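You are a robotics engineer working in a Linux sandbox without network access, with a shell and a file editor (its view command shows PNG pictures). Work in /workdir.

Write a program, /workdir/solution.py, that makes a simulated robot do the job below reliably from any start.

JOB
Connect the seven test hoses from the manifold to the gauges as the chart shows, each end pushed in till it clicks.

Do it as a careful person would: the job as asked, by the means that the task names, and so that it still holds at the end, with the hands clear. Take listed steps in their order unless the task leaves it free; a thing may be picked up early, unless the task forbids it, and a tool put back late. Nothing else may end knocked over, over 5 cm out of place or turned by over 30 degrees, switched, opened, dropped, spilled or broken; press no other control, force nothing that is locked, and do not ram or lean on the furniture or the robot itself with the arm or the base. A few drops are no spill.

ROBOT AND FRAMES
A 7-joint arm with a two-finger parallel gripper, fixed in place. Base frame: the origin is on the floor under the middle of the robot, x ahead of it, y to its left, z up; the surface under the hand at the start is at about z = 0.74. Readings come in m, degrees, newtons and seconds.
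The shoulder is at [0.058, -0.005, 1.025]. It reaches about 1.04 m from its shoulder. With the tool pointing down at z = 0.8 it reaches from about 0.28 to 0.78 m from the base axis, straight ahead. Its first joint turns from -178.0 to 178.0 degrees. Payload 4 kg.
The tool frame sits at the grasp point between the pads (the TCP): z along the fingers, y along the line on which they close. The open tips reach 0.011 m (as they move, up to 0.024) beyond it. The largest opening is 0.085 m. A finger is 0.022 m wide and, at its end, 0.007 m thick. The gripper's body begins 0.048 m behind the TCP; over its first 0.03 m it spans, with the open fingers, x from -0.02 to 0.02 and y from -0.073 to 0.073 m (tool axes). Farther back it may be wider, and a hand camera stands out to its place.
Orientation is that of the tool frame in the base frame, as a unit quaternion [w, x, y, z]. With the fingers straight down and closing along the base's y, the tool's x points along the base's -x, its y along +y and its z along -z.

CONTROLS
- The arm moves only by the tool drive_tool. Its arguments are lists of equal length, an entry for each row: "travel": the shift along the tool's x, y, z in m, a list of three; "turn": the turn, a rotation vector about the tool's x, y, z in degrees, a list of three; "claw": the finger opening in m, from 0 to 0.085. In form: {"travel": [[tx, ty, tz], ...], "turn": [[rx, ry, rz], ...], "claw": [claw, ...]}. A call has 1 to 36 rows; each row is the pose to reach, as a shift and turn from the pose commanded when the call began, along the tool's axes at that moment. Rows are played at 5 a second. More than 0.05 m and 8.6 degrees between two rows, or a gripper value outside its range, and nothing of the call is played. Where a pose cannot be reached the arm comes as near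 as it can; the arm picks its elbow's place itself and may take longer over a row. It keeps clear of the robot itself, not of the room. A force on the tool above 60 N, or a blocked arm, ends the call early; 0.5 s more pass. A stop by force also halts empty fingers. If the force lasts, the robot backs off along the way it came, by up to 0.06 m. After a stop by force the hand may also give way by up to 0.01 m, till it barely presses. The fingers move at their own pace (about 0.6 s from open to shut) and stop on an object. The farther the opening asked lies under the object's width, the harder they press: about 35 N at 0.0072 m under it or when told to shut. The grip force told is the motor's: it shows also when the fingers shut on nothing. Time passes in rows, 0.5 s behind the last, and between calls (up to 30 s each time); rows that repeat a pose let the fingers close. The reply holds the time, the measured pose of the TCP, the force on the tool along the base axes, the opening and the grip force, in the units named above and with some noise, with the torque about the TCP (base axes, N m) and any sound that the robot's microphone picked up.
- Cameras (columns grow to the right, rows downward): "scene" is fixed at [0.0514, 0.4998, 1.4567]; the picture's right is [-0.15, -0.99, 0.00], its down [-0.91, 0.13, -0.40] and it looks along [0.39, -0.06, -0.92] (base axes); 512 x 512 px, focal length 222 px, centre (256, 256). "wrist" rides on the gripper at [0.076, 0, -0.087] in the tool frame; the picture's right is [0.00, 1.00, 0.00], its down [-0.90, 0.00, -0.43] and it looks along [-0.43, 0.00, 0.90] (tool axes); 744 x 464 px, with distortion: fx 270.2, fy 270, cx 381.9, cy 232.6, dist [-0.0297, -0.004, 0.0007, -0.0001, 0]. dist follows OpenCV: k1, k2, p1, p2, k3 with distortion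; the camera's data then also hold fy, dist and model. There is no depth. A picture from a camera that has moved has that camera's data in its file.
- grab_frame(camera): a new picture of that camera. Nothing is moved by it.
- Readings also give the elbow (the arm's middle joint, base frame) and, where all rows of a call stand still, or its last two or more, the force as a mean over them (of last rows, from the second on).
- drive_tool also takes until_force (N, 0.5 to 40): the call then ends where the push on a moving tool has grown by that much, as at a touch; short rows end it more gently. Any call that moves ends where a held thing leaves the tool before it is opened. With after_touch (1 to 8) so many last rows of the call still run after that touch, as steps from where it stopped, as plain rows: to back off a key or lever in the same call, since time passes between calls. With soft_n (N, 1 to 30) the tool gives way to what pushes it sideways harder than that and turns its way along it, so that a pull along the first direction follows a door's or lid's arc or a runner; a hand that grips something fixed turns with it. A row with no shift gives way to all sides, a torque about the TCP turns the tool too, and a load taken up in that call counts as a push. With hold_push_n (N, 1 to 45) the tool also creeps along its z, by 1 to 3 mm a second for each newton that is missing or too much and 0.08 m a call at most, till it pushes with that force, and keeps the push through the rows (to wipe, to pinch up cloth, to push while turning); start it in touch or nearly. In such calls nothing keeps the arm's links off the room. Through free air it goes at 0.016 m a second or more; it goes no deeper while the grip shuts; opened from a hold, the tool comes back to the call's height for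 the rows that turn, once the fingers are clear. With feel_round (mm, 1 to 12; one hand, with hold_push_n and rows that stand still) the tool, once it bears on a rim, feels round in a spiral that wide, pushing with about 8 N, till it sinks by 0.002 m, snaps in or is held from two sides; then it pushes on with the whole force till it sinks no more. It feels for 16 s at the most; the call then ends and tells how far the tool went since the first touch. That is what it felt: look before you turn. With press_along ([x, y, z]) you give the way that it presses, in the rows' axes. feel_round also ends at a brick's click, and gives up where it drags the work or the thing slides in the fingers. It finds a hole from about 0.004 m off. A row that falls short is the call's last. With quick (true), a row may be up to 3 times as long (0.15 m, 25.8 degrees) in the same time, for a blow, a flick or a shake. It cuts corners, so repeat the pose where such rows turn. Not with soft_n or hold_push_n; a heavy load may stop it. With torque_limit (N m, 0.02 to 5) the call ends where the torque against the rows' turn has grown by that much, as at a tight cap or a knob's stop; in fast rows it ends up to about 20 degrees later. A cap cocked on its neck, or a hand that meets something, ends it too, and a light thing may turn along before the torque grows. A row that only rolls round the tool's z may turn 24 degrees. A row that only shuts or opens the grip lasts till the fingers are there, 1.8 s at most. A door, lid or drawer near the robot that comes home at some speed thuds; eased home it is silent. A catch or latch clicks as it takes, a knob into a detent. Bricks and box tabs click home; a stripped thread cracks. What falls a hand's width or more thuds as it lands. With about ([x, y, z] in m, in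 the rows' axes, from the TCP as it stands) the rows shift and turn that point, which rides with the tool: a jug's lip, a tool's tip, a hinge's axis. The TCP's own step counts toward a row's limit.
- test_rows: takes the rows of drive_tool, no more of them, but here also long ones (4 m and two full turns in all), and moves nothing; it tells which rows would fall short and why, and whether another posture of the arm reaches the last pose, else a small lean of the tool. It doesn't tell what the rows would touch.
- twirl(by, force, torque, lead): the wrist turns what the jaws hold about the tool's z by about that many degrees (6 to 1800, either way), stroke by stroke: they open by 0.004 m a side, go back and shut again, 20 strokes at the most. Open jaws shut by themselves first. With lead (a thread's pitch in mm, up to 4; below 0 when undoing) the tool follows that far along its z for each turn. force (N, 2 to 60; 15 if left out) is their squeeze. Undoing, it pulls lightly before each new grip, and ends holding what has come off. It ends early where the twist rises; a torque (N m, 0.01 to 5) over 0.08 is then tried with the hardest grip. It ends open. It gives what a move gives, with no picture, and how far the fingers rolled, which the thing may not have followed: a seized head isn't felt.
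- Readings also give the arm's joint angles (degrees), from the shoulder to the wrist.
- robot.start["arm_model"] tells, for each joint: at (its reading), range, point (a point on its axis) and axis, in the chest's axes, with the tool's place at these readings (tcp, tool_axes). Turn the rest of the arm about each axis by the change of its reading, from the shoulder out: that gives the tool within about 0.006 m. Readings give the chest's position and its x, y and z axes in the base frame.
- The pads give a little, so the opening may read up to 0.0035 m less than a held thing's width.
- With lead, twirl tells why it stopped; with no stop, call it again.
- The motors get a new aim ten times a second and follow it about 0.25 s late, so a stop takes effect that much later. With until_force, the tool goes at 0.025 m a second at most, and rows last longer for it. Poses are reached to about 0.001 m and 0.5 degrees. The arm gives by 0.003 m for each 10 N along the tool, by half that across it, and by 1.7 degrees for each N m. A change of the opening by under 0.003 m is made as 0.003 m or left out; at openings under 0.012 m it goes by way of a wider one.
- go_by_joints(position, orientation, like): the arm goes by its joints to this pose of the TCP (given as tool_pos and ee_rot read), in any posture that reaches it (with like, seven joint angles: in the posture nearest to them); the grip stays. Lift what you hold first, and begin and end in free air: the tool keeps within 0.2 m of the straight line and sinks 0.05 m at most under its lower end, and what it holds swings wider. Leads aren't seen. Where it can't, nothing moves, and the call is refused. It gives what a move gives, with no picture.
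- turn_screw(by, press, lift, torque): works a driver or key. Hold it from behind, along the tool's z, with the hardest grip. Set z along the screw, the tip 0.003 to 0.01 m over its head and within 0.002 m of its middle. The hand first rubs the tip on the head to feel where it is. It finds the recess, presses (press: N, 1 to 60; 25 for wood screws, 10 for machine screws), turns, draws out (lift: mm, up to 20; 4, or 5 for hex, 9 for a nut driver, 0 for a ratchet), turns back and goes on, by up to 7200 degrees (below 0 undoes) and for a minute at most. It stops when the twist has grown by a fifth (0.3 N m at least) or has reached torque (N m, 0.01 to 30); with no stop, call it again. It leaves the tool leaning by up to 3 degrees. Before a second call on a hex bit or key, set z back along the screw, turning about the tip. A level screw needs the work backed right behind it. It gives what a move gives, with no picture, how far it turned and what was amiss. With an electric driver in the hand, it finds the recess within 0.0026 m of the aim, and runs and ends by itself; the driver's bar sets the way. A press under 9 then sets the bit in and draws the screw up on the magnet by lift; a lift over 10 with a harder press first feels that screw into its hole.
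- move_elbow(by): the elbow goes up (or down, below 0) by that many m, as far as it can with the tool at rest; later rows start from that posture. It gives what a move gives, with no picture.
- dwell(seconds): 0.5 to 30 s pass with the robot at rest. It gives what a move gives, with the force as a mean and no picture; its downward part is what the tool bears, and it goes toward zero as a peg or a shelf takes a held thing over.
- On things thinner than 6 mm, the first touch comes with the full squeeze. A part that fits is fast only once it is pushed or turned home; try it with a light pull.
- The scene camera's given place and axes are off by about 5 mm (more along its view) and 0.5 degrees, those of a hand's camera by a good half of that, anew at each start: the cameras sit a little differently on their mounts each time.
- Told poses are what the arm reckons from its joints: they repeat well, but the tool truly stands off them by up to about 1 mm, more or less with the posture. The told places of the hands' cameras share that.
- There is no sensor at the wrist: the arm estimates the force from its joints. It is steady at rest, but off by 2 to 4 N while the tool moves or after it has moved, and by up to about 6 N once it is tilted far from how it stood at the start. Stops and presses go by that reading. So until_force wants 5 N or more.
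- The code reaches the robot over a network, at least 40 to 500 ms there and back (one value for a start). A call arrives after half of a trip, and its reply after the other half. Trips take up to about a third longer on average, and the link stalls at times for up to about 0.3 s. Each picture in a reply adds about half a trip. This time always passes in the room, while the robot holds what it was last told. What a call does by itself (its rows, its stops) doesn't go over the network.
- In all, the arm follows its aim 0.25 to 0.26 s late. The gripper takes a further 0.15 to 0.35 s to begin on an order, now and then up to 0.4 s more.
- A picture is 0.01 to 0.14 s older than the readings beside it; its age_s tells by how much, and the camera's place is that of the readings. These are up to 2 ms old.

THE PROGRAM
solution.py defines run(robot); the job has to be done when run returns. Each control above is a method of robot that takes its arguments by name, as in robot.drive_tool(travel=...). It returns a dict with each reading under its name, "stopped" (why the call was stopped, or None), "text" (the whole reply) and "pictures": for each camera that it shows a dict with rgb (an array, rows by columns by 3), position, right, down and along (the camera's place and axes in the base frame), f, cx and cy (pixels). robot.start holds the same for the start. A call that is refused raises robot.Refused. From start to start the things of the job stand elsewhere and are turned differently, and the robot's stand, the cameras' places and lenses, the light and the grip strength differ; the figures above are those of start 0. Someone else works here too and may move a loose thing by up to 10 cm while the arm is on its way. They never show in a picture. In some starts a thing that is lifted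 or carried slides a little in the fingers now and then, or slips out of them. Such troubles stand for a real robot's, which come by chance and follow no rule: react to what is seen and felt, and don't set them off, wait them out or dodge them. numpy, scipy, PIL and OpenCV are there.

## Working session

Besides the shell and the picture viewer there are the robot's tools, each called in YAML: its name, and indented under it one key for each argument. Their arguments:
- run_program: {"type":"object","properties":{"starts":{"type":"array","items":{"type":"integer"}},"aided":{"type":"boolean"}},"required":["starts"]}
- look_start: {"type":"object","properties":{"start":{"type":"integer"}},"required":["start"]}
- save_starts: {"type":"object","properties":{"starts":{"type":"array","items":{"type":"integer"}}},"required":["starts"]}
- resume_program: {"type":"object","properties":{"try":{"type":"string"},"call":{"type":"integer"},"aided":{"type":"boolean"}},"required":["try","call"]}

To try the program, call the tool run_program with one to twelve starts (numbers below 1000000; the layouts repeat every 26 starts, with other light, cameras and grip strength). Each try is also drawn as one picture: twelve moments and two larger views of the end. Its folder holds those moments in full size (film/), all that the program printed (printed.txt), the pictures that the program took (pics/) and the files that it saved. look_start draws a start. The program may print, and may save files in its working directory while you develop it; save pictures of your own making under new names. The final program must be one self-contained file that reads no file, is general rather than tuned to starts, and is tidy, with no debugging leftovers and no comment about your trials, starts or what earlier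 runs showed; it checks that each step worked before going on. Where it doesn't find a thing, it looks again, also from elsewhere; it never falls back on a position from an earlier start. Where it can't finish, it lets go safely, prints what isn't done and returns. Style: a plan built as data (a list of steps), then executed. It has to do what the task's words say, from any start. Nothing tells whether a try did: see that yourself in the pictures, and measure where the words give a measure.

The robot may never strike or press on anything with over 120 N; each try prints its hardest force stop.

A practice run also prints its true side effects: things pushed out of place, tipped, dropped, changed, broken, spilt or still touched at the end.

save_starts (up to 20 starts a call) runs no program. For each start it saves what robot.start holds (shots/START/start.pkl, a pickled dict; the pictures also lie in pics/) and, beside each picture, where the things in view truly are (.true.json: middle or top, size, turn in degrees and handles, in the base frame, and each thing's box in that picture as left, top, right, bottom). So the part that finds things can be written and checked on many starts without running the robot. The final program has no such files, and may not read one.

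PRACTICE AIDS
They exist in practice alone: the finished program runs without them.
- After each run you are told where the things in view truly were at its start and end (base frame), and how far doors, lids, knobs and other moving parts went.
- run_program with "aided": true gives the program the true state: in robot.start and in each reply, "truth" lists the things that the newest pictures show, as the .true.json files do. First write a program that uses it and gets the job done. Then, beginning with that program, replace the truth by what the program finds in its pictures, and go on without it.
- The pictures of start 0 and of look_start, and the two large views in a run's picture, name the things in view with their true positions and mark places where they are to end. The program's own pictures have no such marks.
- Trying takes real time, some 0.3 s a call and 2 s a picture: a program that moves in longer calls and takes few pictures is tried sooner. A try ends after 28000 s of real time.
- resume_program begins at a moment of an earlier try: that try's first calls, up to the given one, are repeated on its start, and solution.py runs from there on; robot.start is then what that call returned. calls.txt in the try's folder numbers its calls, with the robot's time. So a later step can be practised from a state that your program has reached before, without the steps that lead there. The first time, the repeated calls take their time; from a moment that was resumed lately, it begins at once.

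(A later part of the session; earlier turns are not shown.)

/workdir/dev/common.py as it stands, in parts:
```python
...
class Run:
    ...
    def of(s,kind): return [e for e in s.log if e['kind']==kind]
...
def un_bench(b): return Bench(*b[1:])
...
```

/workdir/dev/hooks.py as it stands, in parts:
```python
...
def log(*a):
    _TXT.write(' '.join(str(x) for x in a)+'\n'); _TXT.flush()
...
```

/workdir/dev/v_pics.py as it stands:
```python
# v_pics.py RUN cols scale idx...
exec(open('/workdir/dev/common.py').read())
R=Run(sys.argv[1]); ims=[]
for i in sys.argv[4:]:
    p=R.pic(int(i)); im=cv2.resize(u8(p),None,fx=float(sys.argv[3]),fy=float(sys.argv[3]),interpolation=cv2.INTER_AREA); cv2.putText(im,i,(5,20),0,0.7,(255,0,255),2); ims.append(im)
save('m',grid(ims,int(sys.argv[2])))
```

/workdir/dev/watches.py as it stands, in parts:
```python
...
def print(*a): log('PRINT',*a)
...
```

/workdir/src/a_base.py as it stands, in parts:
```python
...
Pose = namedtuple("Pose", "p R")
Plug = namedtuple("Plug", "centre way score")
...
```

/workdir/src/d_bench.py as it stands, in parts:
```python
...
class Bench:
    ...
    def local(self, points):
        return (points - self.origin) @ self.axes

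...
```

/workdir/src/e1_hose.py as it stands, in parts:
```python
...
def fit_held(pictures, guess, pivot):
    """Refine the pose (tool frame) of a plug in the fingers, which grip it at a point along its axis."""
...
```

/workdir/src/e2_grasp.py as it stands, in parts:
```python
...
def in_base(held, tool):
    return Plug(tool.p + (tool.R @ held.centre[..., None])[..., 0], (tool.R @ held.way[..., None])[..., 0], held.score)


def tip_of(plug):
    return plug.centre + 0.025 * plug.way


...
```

```bash
cd /workdir && cat > lg.sh <<'E'
#!/bin/bash
# lg.sh RUN from to [width] [all]
d=/workdir/runs/$1; [ -d $d ] || d=$(ls -d /workdir/runs/$1*|tail -1)
f="PIC|^[0-9]+ (drive|go_by|dwell)"; [ -n "$5" ] && f="PIC"
awk -v a=${2:-0} -v b=${3:-99999} '{s=$0; sub(/^[^0-9]*/,"",s); if ($0!~/^PRINT|^  |FAILED/) n=s+0; if(n>=a&&n<=b) print}' $d/log.txt | grep -vE "$f" | cut -c1-${4:-190}
E
./lg.sh 027_start0 33 380 170 | grep -vE "fit_held|push|free_ends|snap|clear the way"
```

```text
< 33 survey 31.5s 
     blue r2.92 (-222.6 -125.3 7.0) az3 el0 s0.73 | (-224.8 -85.5 7.0) az3 el-0 s0.69
     green r3.09 (-240.3 104.3 6.9) az23 el-3 s0.83 | (-252.5 143.4 7.0) az22 el1 s0.74
     orange r3.18 (-213.7 -12.6 6.6) az-29 el0 s0.80 | (-192.4 22.2 6.3) az-28 el3 s0.87
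     red r3.16 (164.9 -89.6 7.6) az-178 el3 s0.81 | (163.8 -49.6 8.1) az-178 el1 s0.82
     yellow r2.98 (216.3 194.0 9.3) az-170 el0 s0.81 | (223.2 155.1 8.9) az-170 el-2 s0.78
     white r3.14 (250.4 -76.2 7.2) az-162 el-3 s0.80 | (262.3 -109.9 7.0) az-164 el-2 s0.77
     black r2.57 (186.1 26.4 7.3) az171 el2 s0.74 | (191.7 65.9 7.8) az171 el1 s0.61
< 33 connections 0.0s {'red': ['white']} white black yellow orange red green blue
===== 33 t=82 plug the white hose into E
< 37 locate 2.4s white 2 pics r2.91 (250.3 -76.3 8.3) az-162 el-1 s0.80 | (262.3 -110.4 8.1) az-163 el2 s0.76 T(262.4 -110.7 7.0) tilt 90 T(250.3 -76.1 8.0) tilt 88
< 37 plugging_grasp 0.1s cost 1.3 (262.3 -110.4 8.1) az-163 el2 s0.76 tilt 50 roll 0 depth 5.8 claw 23 flip 1
< 43 pick 0.3s o 0.0173 [-2.9  0.1 23.5] pitch 40.0 yaw 0.3 0.77
> 43 carry (262 -111 202) (262 -80 35)h (235 -10 25)h (235 -10 -20)h (121 -4 205)
< 50 bring 0.3s lean 170 land (235 -10 9)
< 58 enter 0.6s depth 3.6 T(43.8 0.2 64.0) tilt 2
===== 82 t=182 plug the white hose into INLET
< 87 locate 1.7s white 2 pics r1.92 (192.6 48.1 8.5) az-14 el-6 s0.78 T(45.3 0.2 55.0) tilt 0 T(193.0 47.7 8.0) tilt 87
< 87 plugging_grasp 0.0s cost inf (192.6 48.1 8.5) az-14 el-6 s0.78 tilt 50 roll 0 depth 4.0 claw 28 flip 1
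< 87 moving_grasp 1.2s cost 1.5 (101.7 96.1 58.6) az-174 el-67 s0.00 tilt 0 roll 0 depth 12.0 claw 28 flip -1
< 93 pick SETBACK the fingers did not get hold of the white hose
PRINT plug the white hose into INLET: the fingers did not get hold of the white hose
< 95 recover 0.0s 
< 100 locate 1.7s white 2 pics r1.76 (148.0 34.0 9.5) az-10 el-3 s0.51 T(45.3 0.2 55.0) tilt 0 T(194.4 44.8 8.0) tilt 90
< 100 plugging_grasp 0.0s cost inf (148.0 34.0 9.5) az-10 el-3 s0.51 tilt 50 roll 0 depth 4.0 claw 28 flip 1
< 100 moving_grasp 0.4s cost 3.0 (76.0 82.5 52.7) az119 el-49 s0.00 tilt 40 roll 0 depth 12.0 claw 28 flip 1
< 106 pick 0.0s o 0.0032 [ 1.8 -0.5 16.8] pitch 49.8 yaw 0.4 0.00
> 106 carry (76 84 134) (250 84 35)h (235 -10 25)h (235 -10 -20)h (78 -2 121)
< 119 locate 1.6s white 2 pics r2.04 (217.8 50.1 8.8) az3 el-5 s0.83 T(45.3 0.2 55.0) tilt 1 T(218.5 50.5 9.0) tilt 87
< 119 plugging_grasp 0.1s cost 6.9 (217.8 50.1 8.8) az3 el-5 s0.83 tilt 50 roll 0 depth 5.8 claw 28 flip 1
< 119 moving_grasp 0.1s cost 2.5 (217.8 50.1 8.8) az3 el-5 s0.83 tilt -40 roll 0 depth 6.0 claw 28 flip 1
< 126 pick 0.3s o 0.0157 [-0.9  0.6 26.9] pitch 129.7 yaw 0.0 0.77
< 126 resting_place 0.2s (-160.0 -100.0 11.5) az180 el-0 s0.77 end (-80.0 -100.0 7.5)
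> 126 carry (183 49 160) (114 0 260) (-37 -100 260) (-119 -100 160)
< 138 locate 3.0s white 2 pics r1.72 (-130.9 -68.4 13.7) az-146 el-18 s0.66 T(45.3 0.2 55.0) tilt 1 T(-130.8 -68.4 12.0) tilt 69
< 138 plugging_grasp 0.1s cost 0.1 (-130.9 -68.4 13.7) az-146 el-18 s0.66 tilt 50 roll 0 depth 5.8 claw 28 flip 1
< 144 pick 0.3s o 0.0173 [-3.8 -0.3 24.3] pitch 39.8 yaw -0.1 0.63
> 144 carry (-96 -80 160) (-25 -69 260) (45 -20 295) (104 85 275) (135 130 200)
< 150 bring 0.2s lean 180
< 158 enter 0.5s depth 3.2 T(135.0 131.1 64.0) tilt 1
===== 186 t=398 plug the black hose into G
< 192 locate 2.3s black 2 pics r2.83 (184.7 18.1 6.6) az170 el3 s0.80 | (191.3 68.8 7.4) az162 el4 s0.77 
< 192 plugging_grasp 0.1s cost 0.1 (191.3 68.8 7.4) az162 el4 s0.77 tilt 50 roll 0 depth 5.8 claw 28 flip 1
< 198 pick 0.3s o 0.0173 [-3.6 -0.1 23.9] pitch 40.0 yaw -0.2 0.76
> 198 carry (191 68 202) (250 68 35)h (325 10 25)h (325 10 -20)h (211 4 205)
< 205 bring 0.3s lean -120 land (325 10 9)
< 230 enter 0.9s depth 3.1 
===== 247 t=501 plug the black hose into RETURN
< 251 locate 1.9s black 2 pics r1.87 (297.9 -28.9 7.1) az-39 el-1 s0.72 
< 251 plugging_grasp 0.1s cost 2.9 (297.9 -28.9 7.1) az-39 el-1 s0.72 tilt 46 roll 5 depth 4.0 claw 28 flip 1
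< 257 pick 0.3s o 0.0173 [-3.9  0.  24.7] pitch 44.0 yaw -0.4 0.72
> 257 carry (265 -80 160) (200 -60 260) (135 -20 295) (106 85 275) (90 130 200)
< 263 bring 0.2s lean -170
< 288 enter 0.8s depth 3.1 
===== 309 t=612 plug the yellow hose into C
< 315 locate 1.4s yellow 2 pics r3.04 (223.1 155.4 7.7) az-170 el2 s0.84 | (216.5 194.9 7.4) az-170 el0 s0.86 T(223.4 155.9 7.0) tilt 90 T(216.3 195.5 7.0) tilt 90
< 315 plugging_grasp 0.0s cost inf (223.1 155.4 7.7) az-170 el2 s0.84 tilt 50 roll 0 depth 4.0 claw 28 flip 1
< 315 moving_grasp 0.1s cost 0.0 (223.1 155.4 7.7) az-170 el2 s0.84 tilt 0 roll 0 depth 6.0 claw 28 flip -1
< 321 pick 0.3s o 0.0173 [-0.7  0.  18.3] pitch -89.8 yaw -0.1 0.80
< 321 resting_place 0.2s (240.0 140.0 11.5) az135 el0 s0.80 end (430.1 -50.1 7.5)
> 321 carry (223 156 202) (250 156 35)h (340 53 35)h (430 -50 25)h (430 -50 -20)h (316 64 165)
< 336 locate 2.0s yellow 2 pics r3.11 (239.9 139.5 7.4) az137 el-0 s0.87 | (531.5 37.3 7.3) az4 el0 s0.85 T(240.4 140.3 8.0) tilt 87 T(532.4 37.9 7.0) tilt 90
< 336 plugging_grasp 0.1s cost 0.1 (239.9 139.5 7.4) az137 el-0 s0.87 tilt 50 roll 0 depth 5.8 claw 28 flip 1
< 342 pick 0.3s o 0.0173 [-4.5 -0.  23.9] pitch 39.7 yaw 0.1 0.84
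> 342 carry (240 139 202) (250 139 35)h (245 30 35)h (240 -80 35)h (80 -80 35)h (-80 -80 35)h (-240 -80 35)h (-257 -34 25)h (-257 -34 -20)h (-130 -13 205)
< 354 bring 0.5s lean -30 land (-257 -34 9)
< 362 enter 0.5s depth 3.5 T(-43.1 -0.5 64.0) tilt 4
===== 379 t=750 plug the yellow hose into TOOL
```

View /workdir/runs/027_start0/film.png

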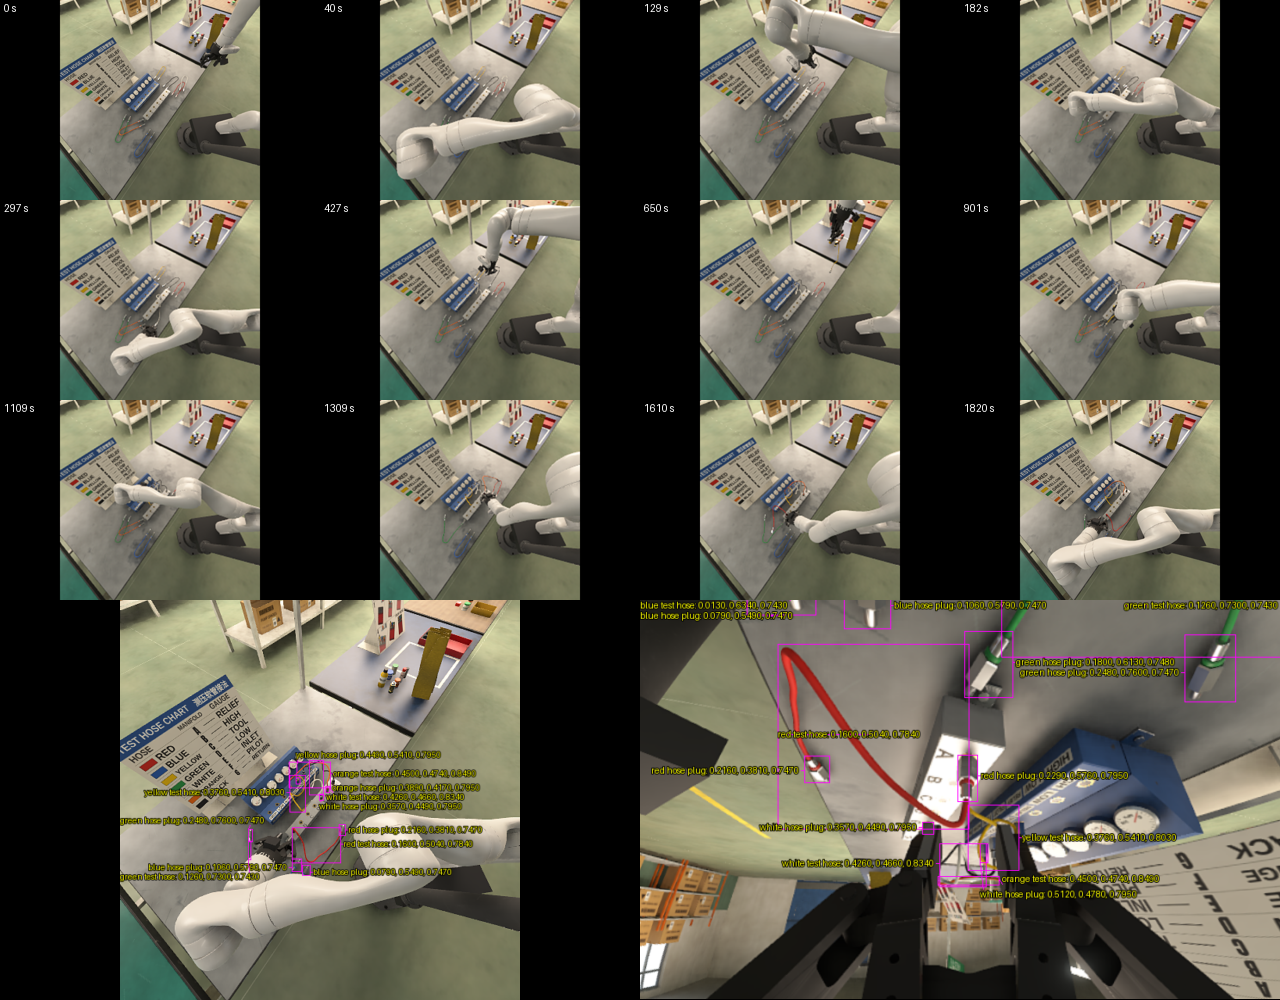

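```bash
cd /workdir && ./lg.sh 027_start0 379 396 200 all | grep -vE "fit_held|push|snap|clear the way"; ./lg.sh 027_start0 397 920 150 | grep -vE "fit_held|push|free_ends|snap|clear the way|recover|PRINT|cost inf"
```

```text
379 drive 750.1 1 q [38, 32, -3, 113, -70, 35, -56] (5.0 -28.6 138.9) F [-1.01, -0.77, 0.46] o 0.0304 0.0   
===== 379 t=750 plug the yellow hose into TOOL
380 go_by 754.9 0 q [81, 60, -1, 30, 3, 99, -25] (-214.8 -25.1 186.4) F [-0.5, -0.8, -0.3] o 0.0304 0.1   
382 go_by 760.4 0 q [76, 39, -42, 101, 66, 62, -104] (-195.4 -140.8 152.3) F [-0.9, -0.6, 0.9] o 0.0304 0.1   
< 383 free_ends 1.0s 0.66 sn0.54 (-215.4 -120.3 315.1) az-159 el80 s0.37 || 1.23 sn0.59 (-163.0 -37.7 8.2) az142 el-9 s0.88 || 0.67 sn0.47 (-131.7 -22.4 9.9) az42 el-7 s0.49
< 383 locate 1.4s yellow 2 pics r2.07 (-163.0 -37.7 8.2) az142 el-9 s0.88 T(-44.5 -0.5 55.0) tilt 1 T(-164.0 -38.0 9.0) tilt 83
< 383 plugging_grasp 0.0s cost inf (-163.0 -37.7 8.2) az142 el-9 s0.88 tilt 50 roll 0 depth 4.0 claw 28 flip 1
< 383 moving_grasp 1.4s cost 1.1 (-105.0 -90.9 37.2) az137 el-32 s0.00 tilt 0 roll 0 depth 12.0 claw 28 flip 1
384 go_by 770.7 0 q [86, 34, 12, 62, 2, 113, 17] (-48.5 -190.1 328.6) F [-2.7, -2.3, -1.2] o 0.0304 0.1   
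385 go_by 773.0 0 q [79, 63, 0, 46, 7, 101, 11] (-109.4 -87.2 108.2) F [-2.4, -1.1, 1.1] o 0.0304 0.0   
387 drive 775.1 2 q [79, 65, -1, 48, 7, 96, 11] (-109.6 -87.1 68.1) F [-2.2, -1.1, 0.8] o 0.0275 0.3   
388 drive 777.2 6 q [79, 67, -1, 49, 7, 94, 10] (-109.2 -87.1 45.6) F [-2.6, -0.7, 1.7] o 0.0275 0.4   
389 drive 778.8 2 q [79, 67, -1, 49, 7, 94, 10] (-109.1 -87.0 46.0) F [-2.6, -0.9, 1.68] o 0.0035 35.2   
390 drive 780.0 2 q [79, 64, -1, 48, 7, 98, 11] (-109.4 -87.1 85.5) F [-2.1, -0.8, 0.9] o 0.0035 35.2   
< 390 pick 0.1s o 0.0035 [-0.4  0.  10.1] pitch 89.9 yaw 0.1 0.00
> 390 carry (-105 -91 77) (-105 -80 35)h (-257 -34 25)h (-257 -34 -20)h (-202 -25 120)
391 go_by 781.6 0 q [78, 67, -1, 41, 6, 104, 20] (-111.1 -84.5 85.0) F [-4.4, -1.9, 1.9] o 0.0035 35.2   
392 go_by 783.1 0 q [80, 58, -4, 53, 15, 96, 19] (-98.3 -80.8 123.9) F [-3.8, -1.4, -0.2] o 0.0035 34.9   
393 go_by 785.1 0 q [82, 66, -8, 32, 15, 96, 8] (-204.6 -25.2 108.6) F [26.6, -29.2, -3.4] o 0.0038 35.0   
< 393 carry SETBACK the arm was stopped on its way
PRINT plug the yellow hose into TOOL: the arm was stopped on its way
!394 drive 786.8 2 q [81, 67, -7, 29, 13, 101, 9] (-195.0 -25.0 124.1) F [5.5, -11.1, -3.5] o 0.0035 34.7 stopped in row 2: the arm was blocked; the commanded pose is now the measured one  
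395 drive 790.0 2 q [81, 67, -6, 28, 13, 102, 9] (-189.4 -22.4 122.8) F [-0.89, -2.81, -0.78] o 0.0294 0.3   
396 drive 791.0 1 q [82, 66, -7, 28, 13, 101, 9] (-199.5 -26.4 132.5) F [0.6, -4.4, -1.6] o 0.0301 1.1   
< 396 recover 0.0s 
< 400 locate 1.4s yellow 2 pics r1.95 (-196.7 -37.0 13.7) az-178 el-13 s0.87 T(-46.0 -0.5 60.0) tilt 3 T(-197.3 -37.3 12.0) tilt 74
< 400 plugging_grasp 0.1s cost 2.7 (-196.7 -37.0 13.7) az-178 el-13 s0.87 tilt 46 roll 0 depth 5.8 claw 28 flip 1
< 406 pick SETBACK the fingers did not get hold of the yellow hose
< 414 locate 1.4s yellow 2 pics r2.00 (-200.4 -25.4 11.3) az171 el-8 s0.88 T(-46.0 -0.5 60.0) tilt 3 T(-200.1 -26.0 10.0) tilt 78
< 414 plugging_grasp 0.1s cost 5.2 (-200.4 -25.4 11.3) az171 el-8 s0.88 tilt 46 roll 10 depth 5.8 claw 28 flip 1
< 414 moving_grasp 1.2s cost 1.2 (-101.6 -53.9 41.4) az138 el-23 s0.00 tilt 0 roll 0 depth 12.0 claw 28 flip 1
< 421 pick SETBACK the fingers did not get hold of the yellow hose
< 433 locate 3.7s yellow 4 pics r2.15 (-192.4 -32.9 8.8) az-179 el-8 s0.88 T(-44.5 -0.5 61.0) tilt 3 T(-192.3 -33.8 9.0) tilt 83
< 433 moving_grasp 1.4s cost 2.8 (-101.3 -91.2 88.7) az-99 el-9 s0.00 tilt 0 roll 0 depth 12.0 claw 28 flip 1
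< 439 pick 0.1s o 0.0035 [ 0.5 -0.4 10.1] pitch 89.8 yaw 0.2 0.00
> 439 carry (-100 -92 142) (-100 -80 35)h (-257 -34 25)h (-257 -34 -20)h (-94 -8 127)
< 451 locate 1.5s yellow 2 pics r1.84 (-185.8 -38.5 9.1) az-176 el-8 s0.74 T(-43.8 1.6 62.0) tilt 5 T(-184.5 -38.7 9.0) tilt 85
< 451 moving_grasp 1.0s cost 3.3 (-57.1 -70.9 70.4) az57 el-65 s0.00 tilt 40 roll -30 depth 6.0 claw 28 flip -1
< 457 pick SETBACK the fingers did not get hold of the yellow hose
< 469 locate 3.4s yellow 4 pics r1.95 (-191.1 -42.3 9.8) az-171 el-12 s0.77 T(-47.4 -0.5 63.0) tilt 5 T(-190.9 -42.2 9.0) tilt 83
< 469 plugging_grasp 0.1s cost 4.8 (-191.1 -42.3 9.8) az-171 el-12 s0.77 tilt 46 roll 10 depth 4.0 claw 28 flip 1
< 469 moving_grasp 1.7s cost 3.2 (-57.1 -86.9 63.4) az64 el-34 s0.00 tilt 0 roll 0 depth 6.0 claw 18 flip 1
< 475 pick 0.1s o 0.0035 [-0.4 -0.4 17.5] pitch 90.3 yaw -0.1 0.00
> 475 carry (-57 -87 104) (-57 -80 35)h (-157 -57 35)h (-257 -34 25)h (-257 -34 -20)h (-144 -16 120)
!482 go_by 1011.2 0 q [76, 55, 0, 50, 3, 85, -3] (-142.3 -19.4 136.9) F [-3.3, -1.4, 0.4] o 0.0032 34.8  ['heard: pop'] 
< 488 locate 1.4s yellow 2 pics r1.86 (-43.5 -74.3 12.5) az-38 el-23 s0.72 T(-84.2 37.7 13.0) tilt 66 T(-43.1 -74.0 13.0) tilt 66
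< 488 plugging_grasp 0.1s cost 2.6 (-43.5 -74.3 12.5) az-38 el-23 s0.72 tilt 46 roll -5 depth 8.0 claw 28 flip 1
< 494 pick 0.3s o 0.0154 [-1.6  0.9 23.6] pitch 44.1 yaw 0.3 0.77
> 494 carry (-44 -80 160) (-45 -75 260) (-45 -20 295) (13 84 275) (45 130 200)
< 500 bring 0.2s lean -170
< 531 enter 0.9s depth 5.8 T(45.2 130.4 61.0) tilt 0
===== 549 t=1126 plug the orange hose into F
< 553 locate 2.1s orange 2 pics r3.09 (-192.7 21.7 7.2) az-27 el1 s0.89 | (-211.7 -5.5 6.6) az-23 el1 s0.83 
< 553 moving_grasp 0.1s cost 0.0 (-192.7 21.7 7.2) az-27 el1 s0.89 tilt 0 roll 0 depth 6.0 claw 28 flip 1
< 559 pick 0.3s o 0.0173 [ 0.9  0.4 18.3] pitch 90.2 yaw -0.1 0.87
< 559 resting_place 0.2s (240.0 140.0 11.5) az135 el-0 s0.87 end (430.1 -50.1 7.5)
> 559 carry (-193 21 202) (-250 21 35)h (-240 -80 35)h (-72 -73 35)h (95 -65 35)h (263 -58 35)h (430 -50 25)h (430 -50 -20)h (316 64 165)
!560 go_by 1153.1 0 q [79, 49, -1, 54, 7, 71, -140] (-198.3 21.5 170.9) F [-2.1, -1.5, 4.5] o 0.0 28.2 the held thing left the tool; the commanded pos
< 560 carry SETBACK the arm was stopped on its way
< 566 locate 3.6s orange 2 pics r2.99 (-183.9 17.4 9.0) az-26 el1 s0.83 | (-204.8 -13.1 6.8) az-24 el-0 s0.81 
< 566 moving_grasp 0.1s cost 0.0 (-204.8 -13.1 6.8) az-24 el-0 s0.81 tilt 0 roll 0 depth 6.0 claw 28 flip 1
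< 572 pick 0.3s o 0.0173 [ 1.2 -0.3 18.5] pitch 90.0 yaw 0.1 0.81
< 572 resting_place 0.2s (240.0 140.0 11.5) az135 el-0 s0.81 end (430.1 -50.1 7.5)
> 572 carry (-204 -13 202) (-250 -13 35)h (-240 -80 35)h (-72 -73 35)h (95 -65 35)h (263 -58 35)h (430 -50 25)h (430 -50 -20)h (316 64 165)
< 590 locate 1.6s orange 2 pics r2.00 (245.0 125.6 7.7) az115 el-1 s0.88 
< 590 plugging_grasp 0.1s cost 0.1 (245.0 125.6 7.7) az115 el-1 s0.88 tilt 50 roll 0 depth 5.8 claw 28 flip 1
< 596 pick 0.4s o 0.0173 [-2.7 -0.8 23.6] pitch 40.1 yaw -0.1 0.89
> 596 carry (245 125 202) (250 125 35)h (305 11 25)h (305 11 -20)h (176 5 205)
< 603 bring 0.3s lean -120 land (305 11 9)
< 661 enter 1.3s depth 2.8 
===== 679 t=1369 plug the orange hose into PILOT
< 687 locate 7.6s orange 4 pics r2.22 (320.2 -10.0 20.0) az-56 el-44 s0.69 
< 687 plugging_grasp 0.3s cost 0.0 (320.2 -10.0 20.0) az-56 el-44 s0.69 tilt 50 roll 0 depth 10.0 claw 28 flip 1
< 693 pick 0.4s o 0.0147 [-0.5  0.5 20.9] pitch 39.9 yaw -0.4 0.75
> 693 carry (274 -80 160) (182 -60 260) (90 -20 295) (32 84 275) (-0 130 200)
< 699 bring 0.2s lean -160
< 706 enter 0.6s depth 3.3 
===== 725 t=1472 plug the red hose into A
< 731 locate 2.1s red 2 pics r2.97 (165.8 -90.0 7.9) az-167 el1 s0.79 | (161.9 -49.1 7.5) az-161 el2 s0.84 T(166.2 -89.5 7.0) tilt 90 T(161.9 -48.5 7.
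< 731 plugging_grasp 0.1s cost 0.1 (165.8 -90.0 7.9) az-167 el1 s0.79 tilt 50 roll 0 depth 5.8 claw 28 flip 1
< 737 pick 0.3s o 0.0173 [-3.7  0.1 23.5] pitch 40.0 yaw -0.2 0.79
> 737 carry (166 -90 202) (166 -80 35)h (31 -80 35)h (-105 -80 35)h (-240 -80 35)h (-325 10 25)h (-325 10 -20)h (-211 4 205)
< 747 bring 0.4s lean -90 land (-325 10 9)
< 808 enter 1.3s depth 4.0 T(-135.1 -3.3 64.0) tilt 9
!823 drive 1630.6 3 q [78, 42, -12, 109, 100, 33, 48] (-134.8 -7.4 89.3) F [-1.2, -4.8, 2.1] o 0.0093 34.8 stopped in row 2: the force on the tool pas
< 823 seat SETBACK the hand was stopped or fell short
!824 drive 1631.8 2 q [77, 38, -13, 109, 93, 33, 55] (-135.1 -7.9 120.1) F [-1.2, -1.4, 0.1] o 0.0093 34.7  ['heard: pop'] 
< 824 resting_place SETBACK there is no place to lay a hose down
< 830 locate 2.5s red 2 pics r1.85 (-294.9 20.3 6.9) az-133 el2 s0.83 T(-186.7 22.8 8.0) tilt 90 T(-295.6 21.4 7.0) tilt 90
< 830 moving_grasp 1.3s cost 2.1 (-154.4 85.2 74.4) az1 el44 s0.00 tilt -40 roll 0 depth 12.0 claw 28 flip -1
< 836 pick SETBACK the fingers did not get hold of the red hose
< 843 locate 2.0s red 2 pics r2.90 (-187.6 22.6 8.7) az-17 el2 s0.89 | (-296.1 20.9 5.5) az-135 el3 s0.85 T(-186.7 22.8 8.0) tilt 90 T(-295.6 21.4 7.0
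< 843 moving_grasp 1.2s cost 2.4 (-247.5 67.9 8.4) az-135 el-8 s0.00 tilt -20 roll 0 depth 6.0 claw 18 flip -1
< 849 pick 0.0s o 0.0035 [ 0.5  0.  20.8] pitch -110.3 yaw 0.1 0.00
< 849 resting_place 0.2s (160.0 -70.0 11.5) az180 el-0 s0.00 end (420.8 -70.0 7.5)
> 849 carry (-248 68 196) (-250 68 35)h (-240 -80 35)h (-75 -78 35)h (90 -75 35)h (256 -73 35)h (421 -70 25)h (421 -70 -20)h (264 -70 161)
< 867 locate 2.1s red 2 pics r2.91 (396.1 -81.9 8.3) az49 el-3 s0.78 | (104.4 -84.5 7.5) az-148 el1 s0.74 T(397.4 -81.7 8.0) tilt 90 T(104.0 -83.9 7.0
< 867 plugging_grasp 0.1s cost 1.0 (396.1 -81.9 8.3) az49 el-3 s0.78 tilt 50 roll 0 depth 5.8 claw 28 flip 1
< 874 pick 0.3s o 0.0173 [-3.7  0.8 23.9] pitch 40.0 yaw -0.1 0.79
> 874 carry (397 -82 202) (397 -80 35)h (227 -89 35)h (57 -98 25)h (57 -98 -20)h (-58 -39 205)
< 882 bring 0.4s lean -160 land (57 -98 9)
< 900 enter 0.6s depth 5.5 T(-135.1 0.9 61.0) tilt 2
```

```bash
cd /workdir; cat > dev/t_pitch.py <<'E'
exec(open('/workdir/dev/common.py').read())
import re
for n in sys.argv[1:]:
    R=Run(n); print(n); rows=[]
    for l in open(R.dir+'/log.txt'):
        if l.startswith('====='): t=l.split(); title=t[5]+' '+t[-1] if 'plug' in l and len(t)>6 else ''
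        m=re.search(r'< (\d+) fit_held.*?\] pitch (\S+) yaw (\S+) (\S+) from .*?pitch (\S+) yaw \S+ \S+ (.*)',l)
        if m:
            T=re.findall(r'tilt (\d+)',m.group(6)); rows.append((int(m.group(1)),float(m.group(5)),float(m.group(2)),m.group(4),T[0] if T else '-'))
        m=re.search(r'< (\d+) enter \S+ (.*)',l)
        if m and rows:
            T=re.findall(r'tilt (\d+)',l)
            print('  %-14s %4d prior %.0f |'%(title,rows[0][0],rows[0][1]),' '.join('T%s>%.0f'%(r[4],r[2]) for r in rows),'| s',rows[0][3],'calls',int(m.group(1))-rows[0][0],'T',T,'SETB' if 'SETBACK' in l else ''); rows=[]
E
python3 dev/t_pitch.py 027_start{0,14,20,12,2}
```

```text
027_start0
  white E          52 prior 40 | T1>39 T2>42 | s 0.81 calls 6 T ['2'] 
  white INLET     152 prior 40 | T1>41 T1>40 | s 0.71 calls 6 T ['1'] 
  black G         207 prior 40 | T->46 T->46 T->44 | s 0.71 calls 23 T [] 
  black RETURN    265 prior 44 | T->47 T->46 T->51 | s 0.74 calls 23 T [] 
  yellow C        356 prior 40 | T2>40 T2>40 | s 0.84 calls 6 T ['4'] 
  yellow TOOL     502 prior 44 | T1>44 T1>48 T1>46 | s 0.66 calls 29 T ['0'] 
  orange F        605 prior 40 | T->47 T->55 T->53 T->52 | s 0.75 calls 56 T [] 
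  orange PILOT    701 prior 40 | T->40 T->38 | s 0.65 calls 5 T [] 
  red A           749 prior 40 | T1>45 T4>48 T8>52 T11>52 | s 0.63 calls 59 T ['9'] 
  red A           884 prior 40 | T1>42 T1>43 | s 0.79 calls 16 T ['2'] 
027_start14
  white E          52 prior 40 | T4>42 T1>44 | s 0.78 calls 6 T ['3'] 
  white INLET      98 prior 44 | T6>53 T2>54 | s 0.68 calls 6 T ['1'] 
  black G         156 prior 44 | T->44 T->44 | s 0.72 calls 5 T [] 
  black RETURN    221 prior 44 | T1>48 T5>52 | s 0.53 calls 5 T ['8'] 
  black RETURN    296 prior 44 | T8>54 T17>44 T13>42 T11>50 T14>52 | s 0.53 calls 120 T [] SETB
  black RETURN    543 prior 40 | T15>41 T20>50 T36>45 T47>43 T55>53 | s 0.50 calls 97 T [] SETB
  yellow C        787 prior 40 | T1>39 T1>38 | s 0.74 calls 6 T ['1'] 
  yellow TOOL     829 prior 44 | T2>44 T2>45 | s 0.64 calls 5 T ['3'] 
  orange F        885 prior 40 | T4>47 T3>33 | s 0.49 calls 5 T ['11'] 
  orange F        927 prior 40 | T1>40 T1>43 | s 0.70 calls 6 T ['6'] 
027_start20
  white E          52 prior 40 | T2>36 T2>36 | s 0.77 calls 5 T ['1'] 
  white INLET      92 prior 44 | T5>52 T3>45 | s 0.58 calls 9 T ['6'] 
  black G         174 prior 40 | T->39 T->40 | s 0.73 calls 6 T [] 
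  black RETURN    243 prior 44 | T4>44 T3>44 T4>52 | s 0.65 calls 25 T ['8'] 
  yellow C        309 prior 40 | T0>40 T1>40 | s 0.72 calls 6 T ['1'] 
  yellow TOOL     353 prior 40 | T3>39 T2>39 | s 0.63 calls 12 T ['1'] 
  orange F        405 prior 40 | T2>40 T2>45 T6>52 T13>47 T11>39 | s 0.55 calls 79 T ['2'] 
  orange F        523 prior 40 | T1>44 T8>54 T16>50 | s 0.46 calls 20 T [] SETB
  orange F        578 prior 44 | T3>43 T3>40 T1>42 T2>45 T3>48 | s 0.64 calls 100 T [] SETB
  orange F        714 prior 40 | T2>31 T11>26 T17>29 T14>30 T15>36 | s 0.43 calls 97 T [] SETB
  orange F        845 prior 40 | T3>40 T3>39 T2>39 T2>39 | s 0.75 calls 53 T ['3'] 
  orange PILOT    938 prior 40 | T1>39 T3>41 | s 0.58 calls 5 T ['2'] 
027_start12
  yellow C         86 prior 40 | T1>45 T4>43 | s 0.67 calls 6 T ['2'] 
  yellow TOOL     131 prior 40 | T3>38 T5>37 T4>36 T5>34 T4>35 | s 0.59 calls 104 T [] SETB
  yellow TOOL     265 prior 44 | T1>45 T0>45 | s 0.74 calls 6 T ['3'] 
  black G         369 prior 40 | T->38 T->38 | s 0.77 calls 5 T [] 
  black RETURN    428 prior 40 | T0>44 T4>48 T8>47 | s 0.75 calls 39 T ['5'] 
  white E         507 prior 40 | T2>37 T1>38 | s 0.75 calls 5 T ['2'] 
  white INLET     637 prior 44 | T8>36 T2>37 T2>36 T4>40 | s 0.44 calls 61 T ['66'] 
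  white INLET     748 prior 40 | T1>40 T3>43 | s 0.54 calls 5 T ['3'] 
027_start2
  white E          52 prior 40 | T7>47 T1>48 | s 0.74 calls 10 T ['3'] 
  white INLET     127 prior 44 | T1>42 T2>44 | s 0.73 calls 6 T ['1'] 
  black G         172 prior 40 | T->39 T->42 | s 0.70 calls 5 T [] 
  black RETURN    212 prior 40 | T->37 T->37 | s 0.68 calls 5 T [] 
  yellow C        257 prior 40 | T1>40 T1>43 | s 0.85 calls 6 T ['3'] 
  yellow TOOL     302 prior 40 | T2>42 T3>42 | s 0.57 calls 5 T ['4'] 
  orange F        378 prior 40 | T2>37 T1>39 T5>46 | s 0.47 calls 25 T ['8'] 
  orange F        441 prior 40 | T5>47 T1>45 T4>48 T3>45 T2>43 | s 0.59 calls 97 T [] SETB
  orange F        572 prior 40 | T1>42 T4>53 T12>43 T7>47 | s 0.47 calls 62 T ['4'] 
  orange PILOT    687 prior 40 | T52>48 T45>47 | s 0.69 calls 5 T ['45'] 
```

```bash
cd /workdir && cat > dev/t_peck.py <<'E'
exec(open('/workdir/dev/common.py').read())
R=Run(sys.argv[1]); a,b=int(sys.argv[2]),int(sys.argv[3])
st=[e for e in R.of('state') if e['call']<=a][-1]['state']; B=un_bench(st['bench']); c=st['colour']
fits={e['call']:Plug(*e['result']) for e in R.of('fit_held')}; h=Plug(*st['held'])
for e in R.of('move'):
    if a<=e['call']<=b:
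        for k in fits:
            if a-3<=k<e['call']: h=fits[k]
        pose=Pose(*e['pose']); pl=in_base(h,pose)
        T=[(B.local(np.array(t[1]))*1000,t[2]) for t in e['truth'] if t[0]==c+' hose plug' and np.linalg.norm(np.array(t[1])-pose.p)<0.06]
        if len(sys.argv)>4 or B.local(tip_of(pl))[2]<0.0435: print(e['call'],'tip',(B.local(tip_of(pl))*1000).round(1),'c',(B.local(pl.centre)*1000).round(1),'F',(np.array(e['F'])@B.axes).round(0),'o %.1f'%(e['o']*1000),' '.join('T%s %s'%(t.round(1),k) for t,k in T))
E
./lg.sh 027_start20 560 580 | grep -E "bring|grasp|pick"; python3 dev/t_peck.py 027_start20 578 680 | head -24; ./lg.sh 027_start12 111 132 | grep -E "bring|grasp|pick"; python3 dev/t_peck.py 027_start12 131 200; export OMP_NUM_THREADS=1; python3 dev/v_pics.py 027_start20 2 1 405 578 714 845
```

```text
< 561 plugging_grasp 0.2s cost 1.4 (240.3 211.7 11.9) az72 el-23 s0.74 tilt 46 roll 0 depth 10.0 claw 28 flip 1
< 568 pick 0.3s o 0.0152 [ 0.2 -0.5 21.3] pitch 43.9 yaw -0.0 0.75
< 576 bring 0.4s lean -160 land (287 -86 9)
583 tip [90.4 -0.2 42.6] c [90.3 -0.4 67.6] F [4. 3. 7.] o 14.8 T[87.4 -0.1 69. ] 1
586 tip [90.6  0.3 42.2] c [90.7  0.1 67.2] F [2. 3. 7.] o 14.8 T[87.4  0.9 69. ] 1
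589 tip [89.7 -0.7 43.1] c [89.6 -0.9 68.1] F [3. 3. 7.] o 14.8 T[86.4 -0.2 69. ] 1
592 tip [89.8  0.2 43.2] c [89.7  0.1 68.2] F [3. 4. 7.] o 14.8 T[86.4  0.8 70. ] 1
601 tip [91.6  0.  41.2] c [91.7 -0.2 66.2] F [ 4.  2. 10.] o 14.8 T[88.4 -0.1 68. ] 2
604 tip [90.6 -2.2 42.1] c [90.8 -2.3 67.1] F [4. 4. 8.] o 14.8 T[87.4 -2.1 69. ] 2
607 tip [92.5  0.5 40.8] c [92.7  0.2 65.8] F [2. 2. 7.] o 14.8 T[89.4  0.9 68. ] 2
608 tip [92.5  0.8 40.6] c [92.8  0.6 65.6] F [4. 1. 6.] o 14.8 T[89.4  0.9 67. ] 1
611 tip [89.8 -2.  42.3] c [90.  -2.  67.3] F [5. 2. 5.] o 14.8 T[86.4 -2.2 69. ] 2
614 tip [90.7 -0.9 42.5] c [90.9 -1.  67.5] F [5. 5. 5.] o 14.8 T[87.4 -0.1 69. ] 2
620 tip [91.3 -0.4 41.3] c [91.6 -0.5 66.3] F [6. 5. 6.] o 14.8 T[88.4 -0.1 68. ] 4
623 tip [92.6  0.7 41.1] c [92.9  0.6 66.1] F [6. 3. 6.] o 14.8 T[89.4  0.9 68. ] 3
624 tip [92.3  0.8 40.8] c [92.5  0.7 65.8] F [7. 3. 6.] o 14.8 T[89.4  0.9 67. ] 3
627 tip [91.9  0.4 40.8] c [92.1  0.  65.8] F [5. 2. 6.] o 14.8 T[89.4  0.9 67. ] 3
628 tip [92.2  0.4 40.8] c [92.5 -0.  65.8] F [5. 3. 6.] o 14.8 T[89.4  0.9 67. ] 3
631 tip [96.4  3.  41.4] c [96.6  2.7 66.4] F [1. 2. 4.] o 14.8 T[93.4  2.9 68. ] 3
634 tip [91.9  0.6 41.9] c [92.1  0.2 66.9] F [3. 3. 6.] o 14.8 T[89.4  0.9 68. ] 3
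637 tip [92.8  2.2 41.4] c [93.   1.8 66.4] F [3. 3. 6.] o 14.8 T[89.4  1.9 68. ] 3
640 tip [94.6  1.5 41.5] c [94.8  1.2 66.5] F [1. 4. 7.] o 14.8 T[91.4  0.9 68. ] 3
643 tip [93.7  3.3 41.3] c [94.   2.9 66.3] F [2. 2. 6.] o 14.8 T[91.4  2.9 68. ] 3
652 tip [92.5  1.  43.4] c [92.6  1.  68.4] F [4. 2. 7.] o 14.8 T[89.4  1.9 70. ] 5
655 tip [91.6 -0.3 42.9] c [91.7 -0.5 67.9] F [4. 2. 7.] o 14.8 T[88.4 -0.1 69. ] 5
658 tip [95.9  2.3 42.8] c [96.2  2.  67.8] F [2. 0. 7.] o 14.8 T[93.4  1.9 69. ] 5
661 tip [91.3 -1.  43.4] c [91.5 -1.3 68.4] F [3. 3. 7.] o 14.8 T[88.4 -1.1 70. ] 5
< 116 plugging_grasp 0.1s cost 0.7 (-195.9 -28.5 12.0) az-129 el-18 s0.80 tilt 50 roll -5 depth 5.8 claw 23 flip 1
< 123 pick 0.3s o 0.0173 [-3.8 -0.2 23.5] pitch 40.0 yaw 0.3 0.79
< 129 bring 0.2s lean -170
157 tip [ 42.8 129.9  41. ] c [ 42.9 129.9  66. ] F [-1.  1.  1.] o 14.9 T[ 47.3 130.5  64. ] 7
158 tip [ 42.7 130.   40.7] c [ 42.7 130.   65.7] F [-1. -1.  5.] o 14.9 T[ 47.3 130.5  64. ] 7
159 tip [ 42.8 129.8  40.8] c [ 43.  129.9  65.7] F [-2.  1.  1.] o 14.9 T[ 47.3 130.5  64. ] 7
164 tip [ 41.9 129.5  41. ] c [ 41.9 129.6  66. ] F [0. 0. 1.] o 14.9 T[ 46.6 129.8  64. ] 5
165 tip [ 41.7 129.7  40.5] c [ 41.8 129.7  65.5] F [-0. -1.  5.] o 14.9 T[ 46.6 129.8  64. ] 5
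166 tip [ 42.  129.6  41.5] c [ 42.1 129.7  66.5] F [-1.  1.  0.] o 14.9 T[ 46.6 129.8  65. ] 5
174 tip [ 43.9 130.1  40.8] c [ 43.9 130.1  65.8] F [-3.  1.  1.] o 14.9 T[ 48.  129.8  64. ] 8
175 tip [ 44.  130.1  40.7] c [ 44.  130.1  65.7] F [-4. -1.  5.] o 14.9 T[ 48.  129.8  64. ] 8
176 tip [ 44.  130.1  40.8] c [ 44.1 130.1  65.8] F [-3.  1.  1.] o 14.9 T[ 48.  129.8  64. ] 8
178 tip [ 46.  130.1  43. ] c [ 46.1 130.2  68. ] F [-3. -1.  1.] o 14.9 T[ 50.1 130.5  67. ] 9
181 tip [ 43.5 130.3  40.8] c [ 43.5 130.3  65.8] F [-1. -0.  1.] o 14.9 T[ 47.3 130.5  65. ] 7
182 tip [ 43.6 130.1  40.3] c [ 43.4 130.1  65.3] F [-2. -2.  6.] o 14.9 T[ 47.3 130.5  64. ] 7
183 tip [ 43.5 130.1  41.2] c [ 43.5 130.2  66.2] F [-1. -0.  2.] o 14.9 T[ 47.3 130.5  65. ] 7
188 tip [ 42.2 129.8  40.9] c [ 42.2 129.8  65.9] F [-2.  1.  0.] o 14.9 T[ 46.6 129.8  64. ] 4
189 tip [ 42.  129.7  40.1] c [ 41.9 129.7  65.1] F [-2. -1.  4.] o 14.9 T[ 46.6 129.8  64. ] 4
190 tip [ 42.2 130.1  41.1] c [ 42.2 130.1  66.1] F [-2.  1.  0.] o 14.9 T[ 46.6 129.8  65. ] 4
192 tip [ 46.1 131.5  43.5] c [ 46.  131.5  68.5] F [-2. -1.  1.] o 14.9 T[ 50.1 131.9  67. ] 4
195 tip [ 44.5 129.   43.3] c [ 44.5 129.1  68.3] F [-2. -1.  1.] o 14.9 T[ 48.7 129.1  67. ] 4
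198 tip [ 44.4 130.8  43.5] c [ 44.3 130.8  68.5] F [ 0. -0.  1.] o 14.9 T[ 48.7 130.5  67. ] 4
```

View /workdir/v/m.png

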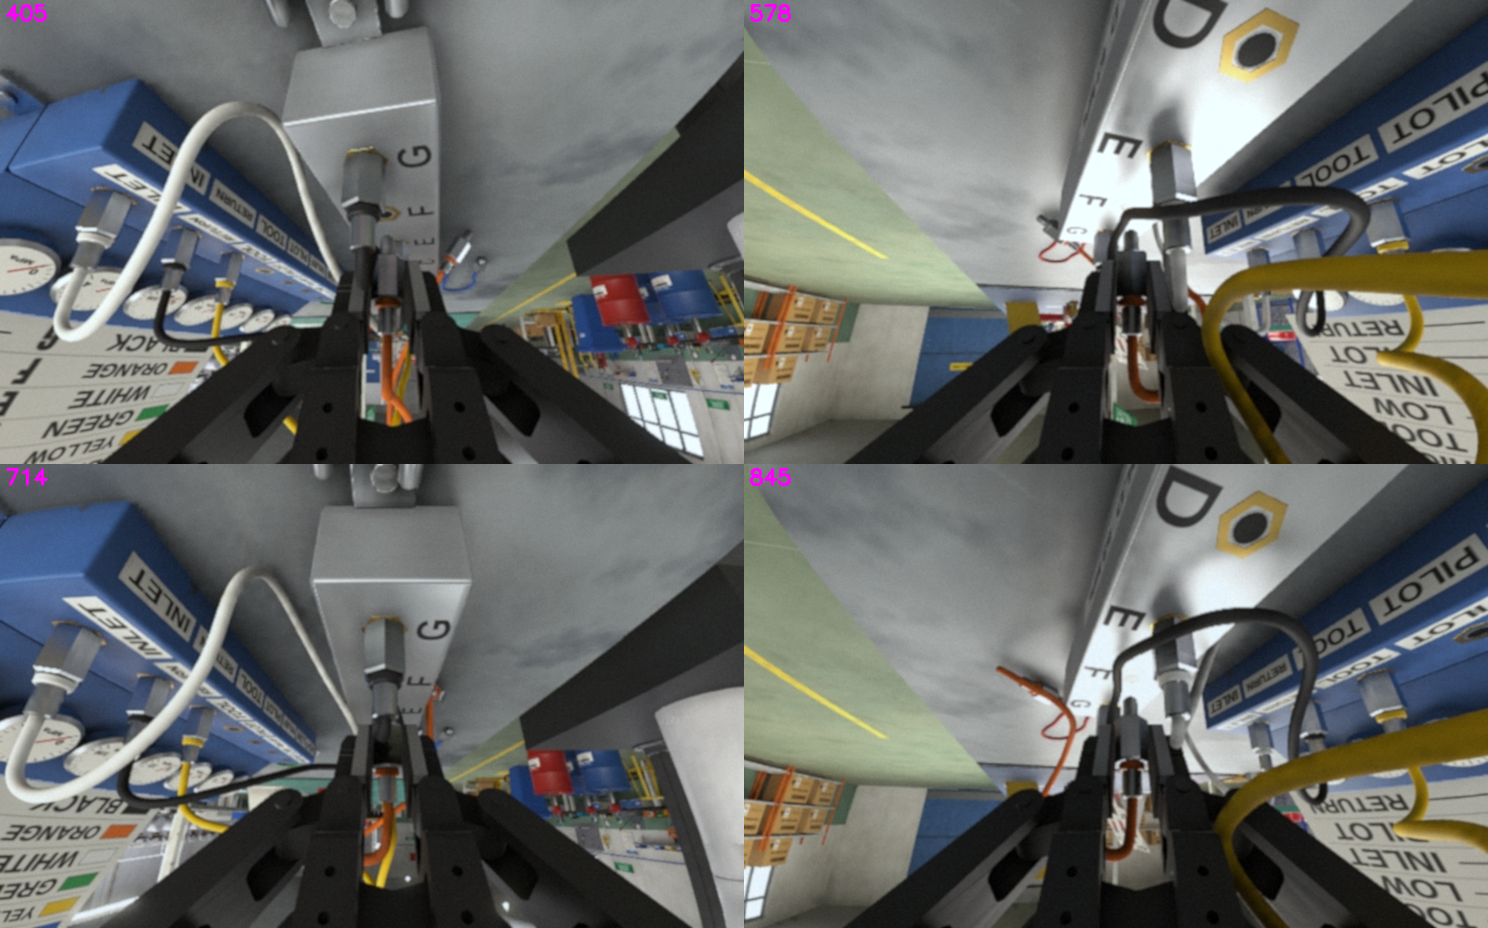

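```bash
cd /workdir && ./lg.sh 027_start0 808 824 120 all | cut -d' ' -f1,5- | sed 's/q \[[^]]*\]//'; ./lg.sh 027_start14 202 545 150 | grep -vE "push|free_ends|snap|clear the way|recover|PRINT|cost inf|fit_held"| head -40
```

```text
808  (-134.8 -21.5 76.0) F [-2.7, -1.6, 5.3] o 0.0147 35.0   
< depth 4.0 T(-135.1 -3.3 64.0) tilt 9
809  (-134.6 -17.4 78.4) F [-3.38, -2.03, 3.37] o 0.0147 34.9   
810  (-134.6 -17.2 78.0) F [-4.49, -5.5, 8.65] o 0.0147 34.5   
811  (-134.7 -16.3 74.9) F [-5.51, -6.98, 8.47] o 0.0147 35.0   
812  (-134.8 -15.9 74.4) F [-6.15, -6.91, 10.67] o 0.0147 35.0   
813  (-134.7 -16.0 74.4) F [-2.0, 1.3, 0.7] o 0.0147 34.4   
< False depth 7.7 T(-135.1 0.9 61.0) tilt 1
814  (-134.1 -16.8 74.5) F [-0.47, 1.09, 0.78] o 0.0218 0.0   
815  (-134.2 -7.4 97.5) F [-0.2, -0.8, 1.4] o 0.0218 0.0   
816  (-134.1 -7.4 97.5) F [-0.25, -0.84, 1.39] o 0.0093 34.4   
817  (-134.1 -7.4 97.5) F [-0.24, -0.94, 1.33] o 0.0093 34.5   
818  (-134.4 -7.5 97.4) F [-0.25, -2.63, 7.03] o 0.0093 35.3   
819  (-134.8 -6.3 96.5) F [-0.65, -2.73, 10.94] o 0.0093 34.6   
820  (-134.9 -5.3 96.1) F [-0.32, -4.85, 15.87] o 0.0093 34.7   
821  (-134.9 -5.5 95.6) F [1.09, -3.21, 19.12] o 0.0093 34.8   
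822  (-135.1 -5.9 93.6) F [1.46, -3.09, 21.1] o 0.0093 34.6   
!823  (-134.8 -7.4 89.3) F [-1.2, -4.8, 2.1] o 0.0093 34.8 stopped in ro
< the hand was stopped or fell short
< the hand was stopped or fell short
PRINT hose into A: the hand was stopped or fell short
!824  (-135.1 -7.9 120.1) F [-1.2, -1.4, 0.1] o 0.0093 34.7  ['heard: pop
< there is no place to lay a hose down
===== 202 t=340 plug the black hose into RETURN
< 207 locate 1.6s black 2 pics r1.71 (13.4 -120.1 9.9) az-96 el-15 s0.55 
< 207 plugging_grasp 0.1s cost 1.4 (13.4 -120.1 9.9) az-96 el-15 s0.55 tilt 46 roll 0 depth 5.8 claw 28 flip 1
< 213 pick 0.3s o 0.0173 [-2.6 -1.  24.2] pitch 43.8 yaw 0.0 0.58
> 213 carry (38 -121 160) (86 -121 260) (135 -20 295) (106 84 275) (90 130 200)
< 219 bring 0.2s lean 180
< 226 enter 0.6s depth 3.7 T(86.0 130.4 64.0) tilt 8
< 234 seat SETBACK the plug did not stay in port RETURN
< 235 resting_place SETBACK there is no place to lay a hose down
!239 go_by 401.8 0 q [14, 39, 0, 57, -22, 86, 77] (186.7 65.8 285.2) F [-2.1, 1.0, -0.5] o 0.0304 0.1  ['heard: thud'] 
< 261 locate 10.7s black 6 pics r1.20  
< 261 plugging_grasp 0.0s none
< 261 moving_grasp 1.5s cost 2.2 (12.0 59.3 118.7) az-125 el-55 s0.00 tilt 0 roll 0 depth 6.0 claw 28 flip 1
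< 269 pick 0.1s o 0.0036 [-0.1  0.  16.7] pitch 89.8 yaw 0.1 0.00
> 269 carry (12 59 158) (250 59 35)h (305 -86 25)h (305 -86 -20)h (195 -30 120)
< 281 locate 2.4s black 2 pics r1.67 (193.3 26.0 6.4) az142 el-0 s0.65 
< 281 plugging_grasp 0.0s cost 2.7 (193.3 26.0 6.4) az142 el-0 s0.65 tilt 46 roll 0 depth 4.0 claw 23 flip 1
< 288 pick 0.4s o 0.0152 [-6.2 -0.3 25.8] pitch 43.9 yaw -0.3 0.56
> 288 carry (181 27 160) (158 0 260) (135 -20 295) (106 84 275) (90 130 200)
< 294 bring 0.2s lean 180
< 416 enter SETBACK the plug did not find port RETURN
< 417 resting_place 0.2s (360.0 80.0 11.5) az15 el-0 s0.52 end (282.7 59.3 7.5)
> 417 carry (95 133 200) (109 86 275) (135 -20 295) (225 0 260) (315 80 160)
< 446 locate 8.9s black 6 pics r1.07  T(135.1 1.2 56.0) tilt 3 T(202.0 105.3 9.0) tilt 97
< 446 plugging_grasp 0.0s none
< 446 moving_grasp 0.6s cost 2.9 (210.2 101.7 52.9) az117 el-48 s0.00 tilt 40 roll 0 depth 12.0 claw 28 flip 1
< 452 pick 0.0s o 0.0036 [ 1.   0.6 17.3] pitch 50.2 yaw 0.1 0.00
> 452 carry (210 101 113) (250 101 35)h (260 7 35)h (269 -87 25)h (269 -87 -20)h (159 -15 120)
< 477 locate 9.5s black 6 pics r1.01  T(134.4 0.4 56.0) tilt 1 T(187.4 7.0 10.0) tilt 102
< 477 plugging_grasp 0.0s none
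< 477 moving_grasp 0.7s cost 3.0 (222.2 15.3 52.3) az140 el-46 s0.00 tilt 20 roll 0 depth 6.0 claw 28 flip -1
< 483 pick 0.1s o 0.0036 [ 0.3 -1.  21.1] pitch -70.2 yaw 0.1 0.00
> 483 carry (223 15 120) (250 15 35)h (305 -86 25)h (305 -86 -20)h (180 -23 120)
< 508 locate 10.6s black 6 pics r1.04  T(135.1 -0.3 56.0) tilt 2 T(202.3 4.9 17.0) tilt 112
< 508 plugging_grasp 0.0s none
< 508 moving_grasp 0.9s cost 2.7 (229.0 0.2 82.9) az73 el-17 s0.00 tilt 0 roll 0 depth 12.0 claw 28 flip 1
< 514 pick 0.1s o 0.0032 [ 0.8  0.8 10.4] pitch 90.2 yaw -0.2 0.00
> 514 carry (229 0 134) (250 0 35)h (305 -86 25)h (305 -86 -20)h (165 -15 121)
< 528 locate 2.2s black 2 pics r1.59 (175.6 34.6 9.2) az177 el12 s0.72 
< 528 plugging_grasp 0.1s cost 2.8 (175.6 34.6 9.2) az177 el12 s0.72 tilt 50 roll 0 depth 5.8 claw 28 flip 1
```

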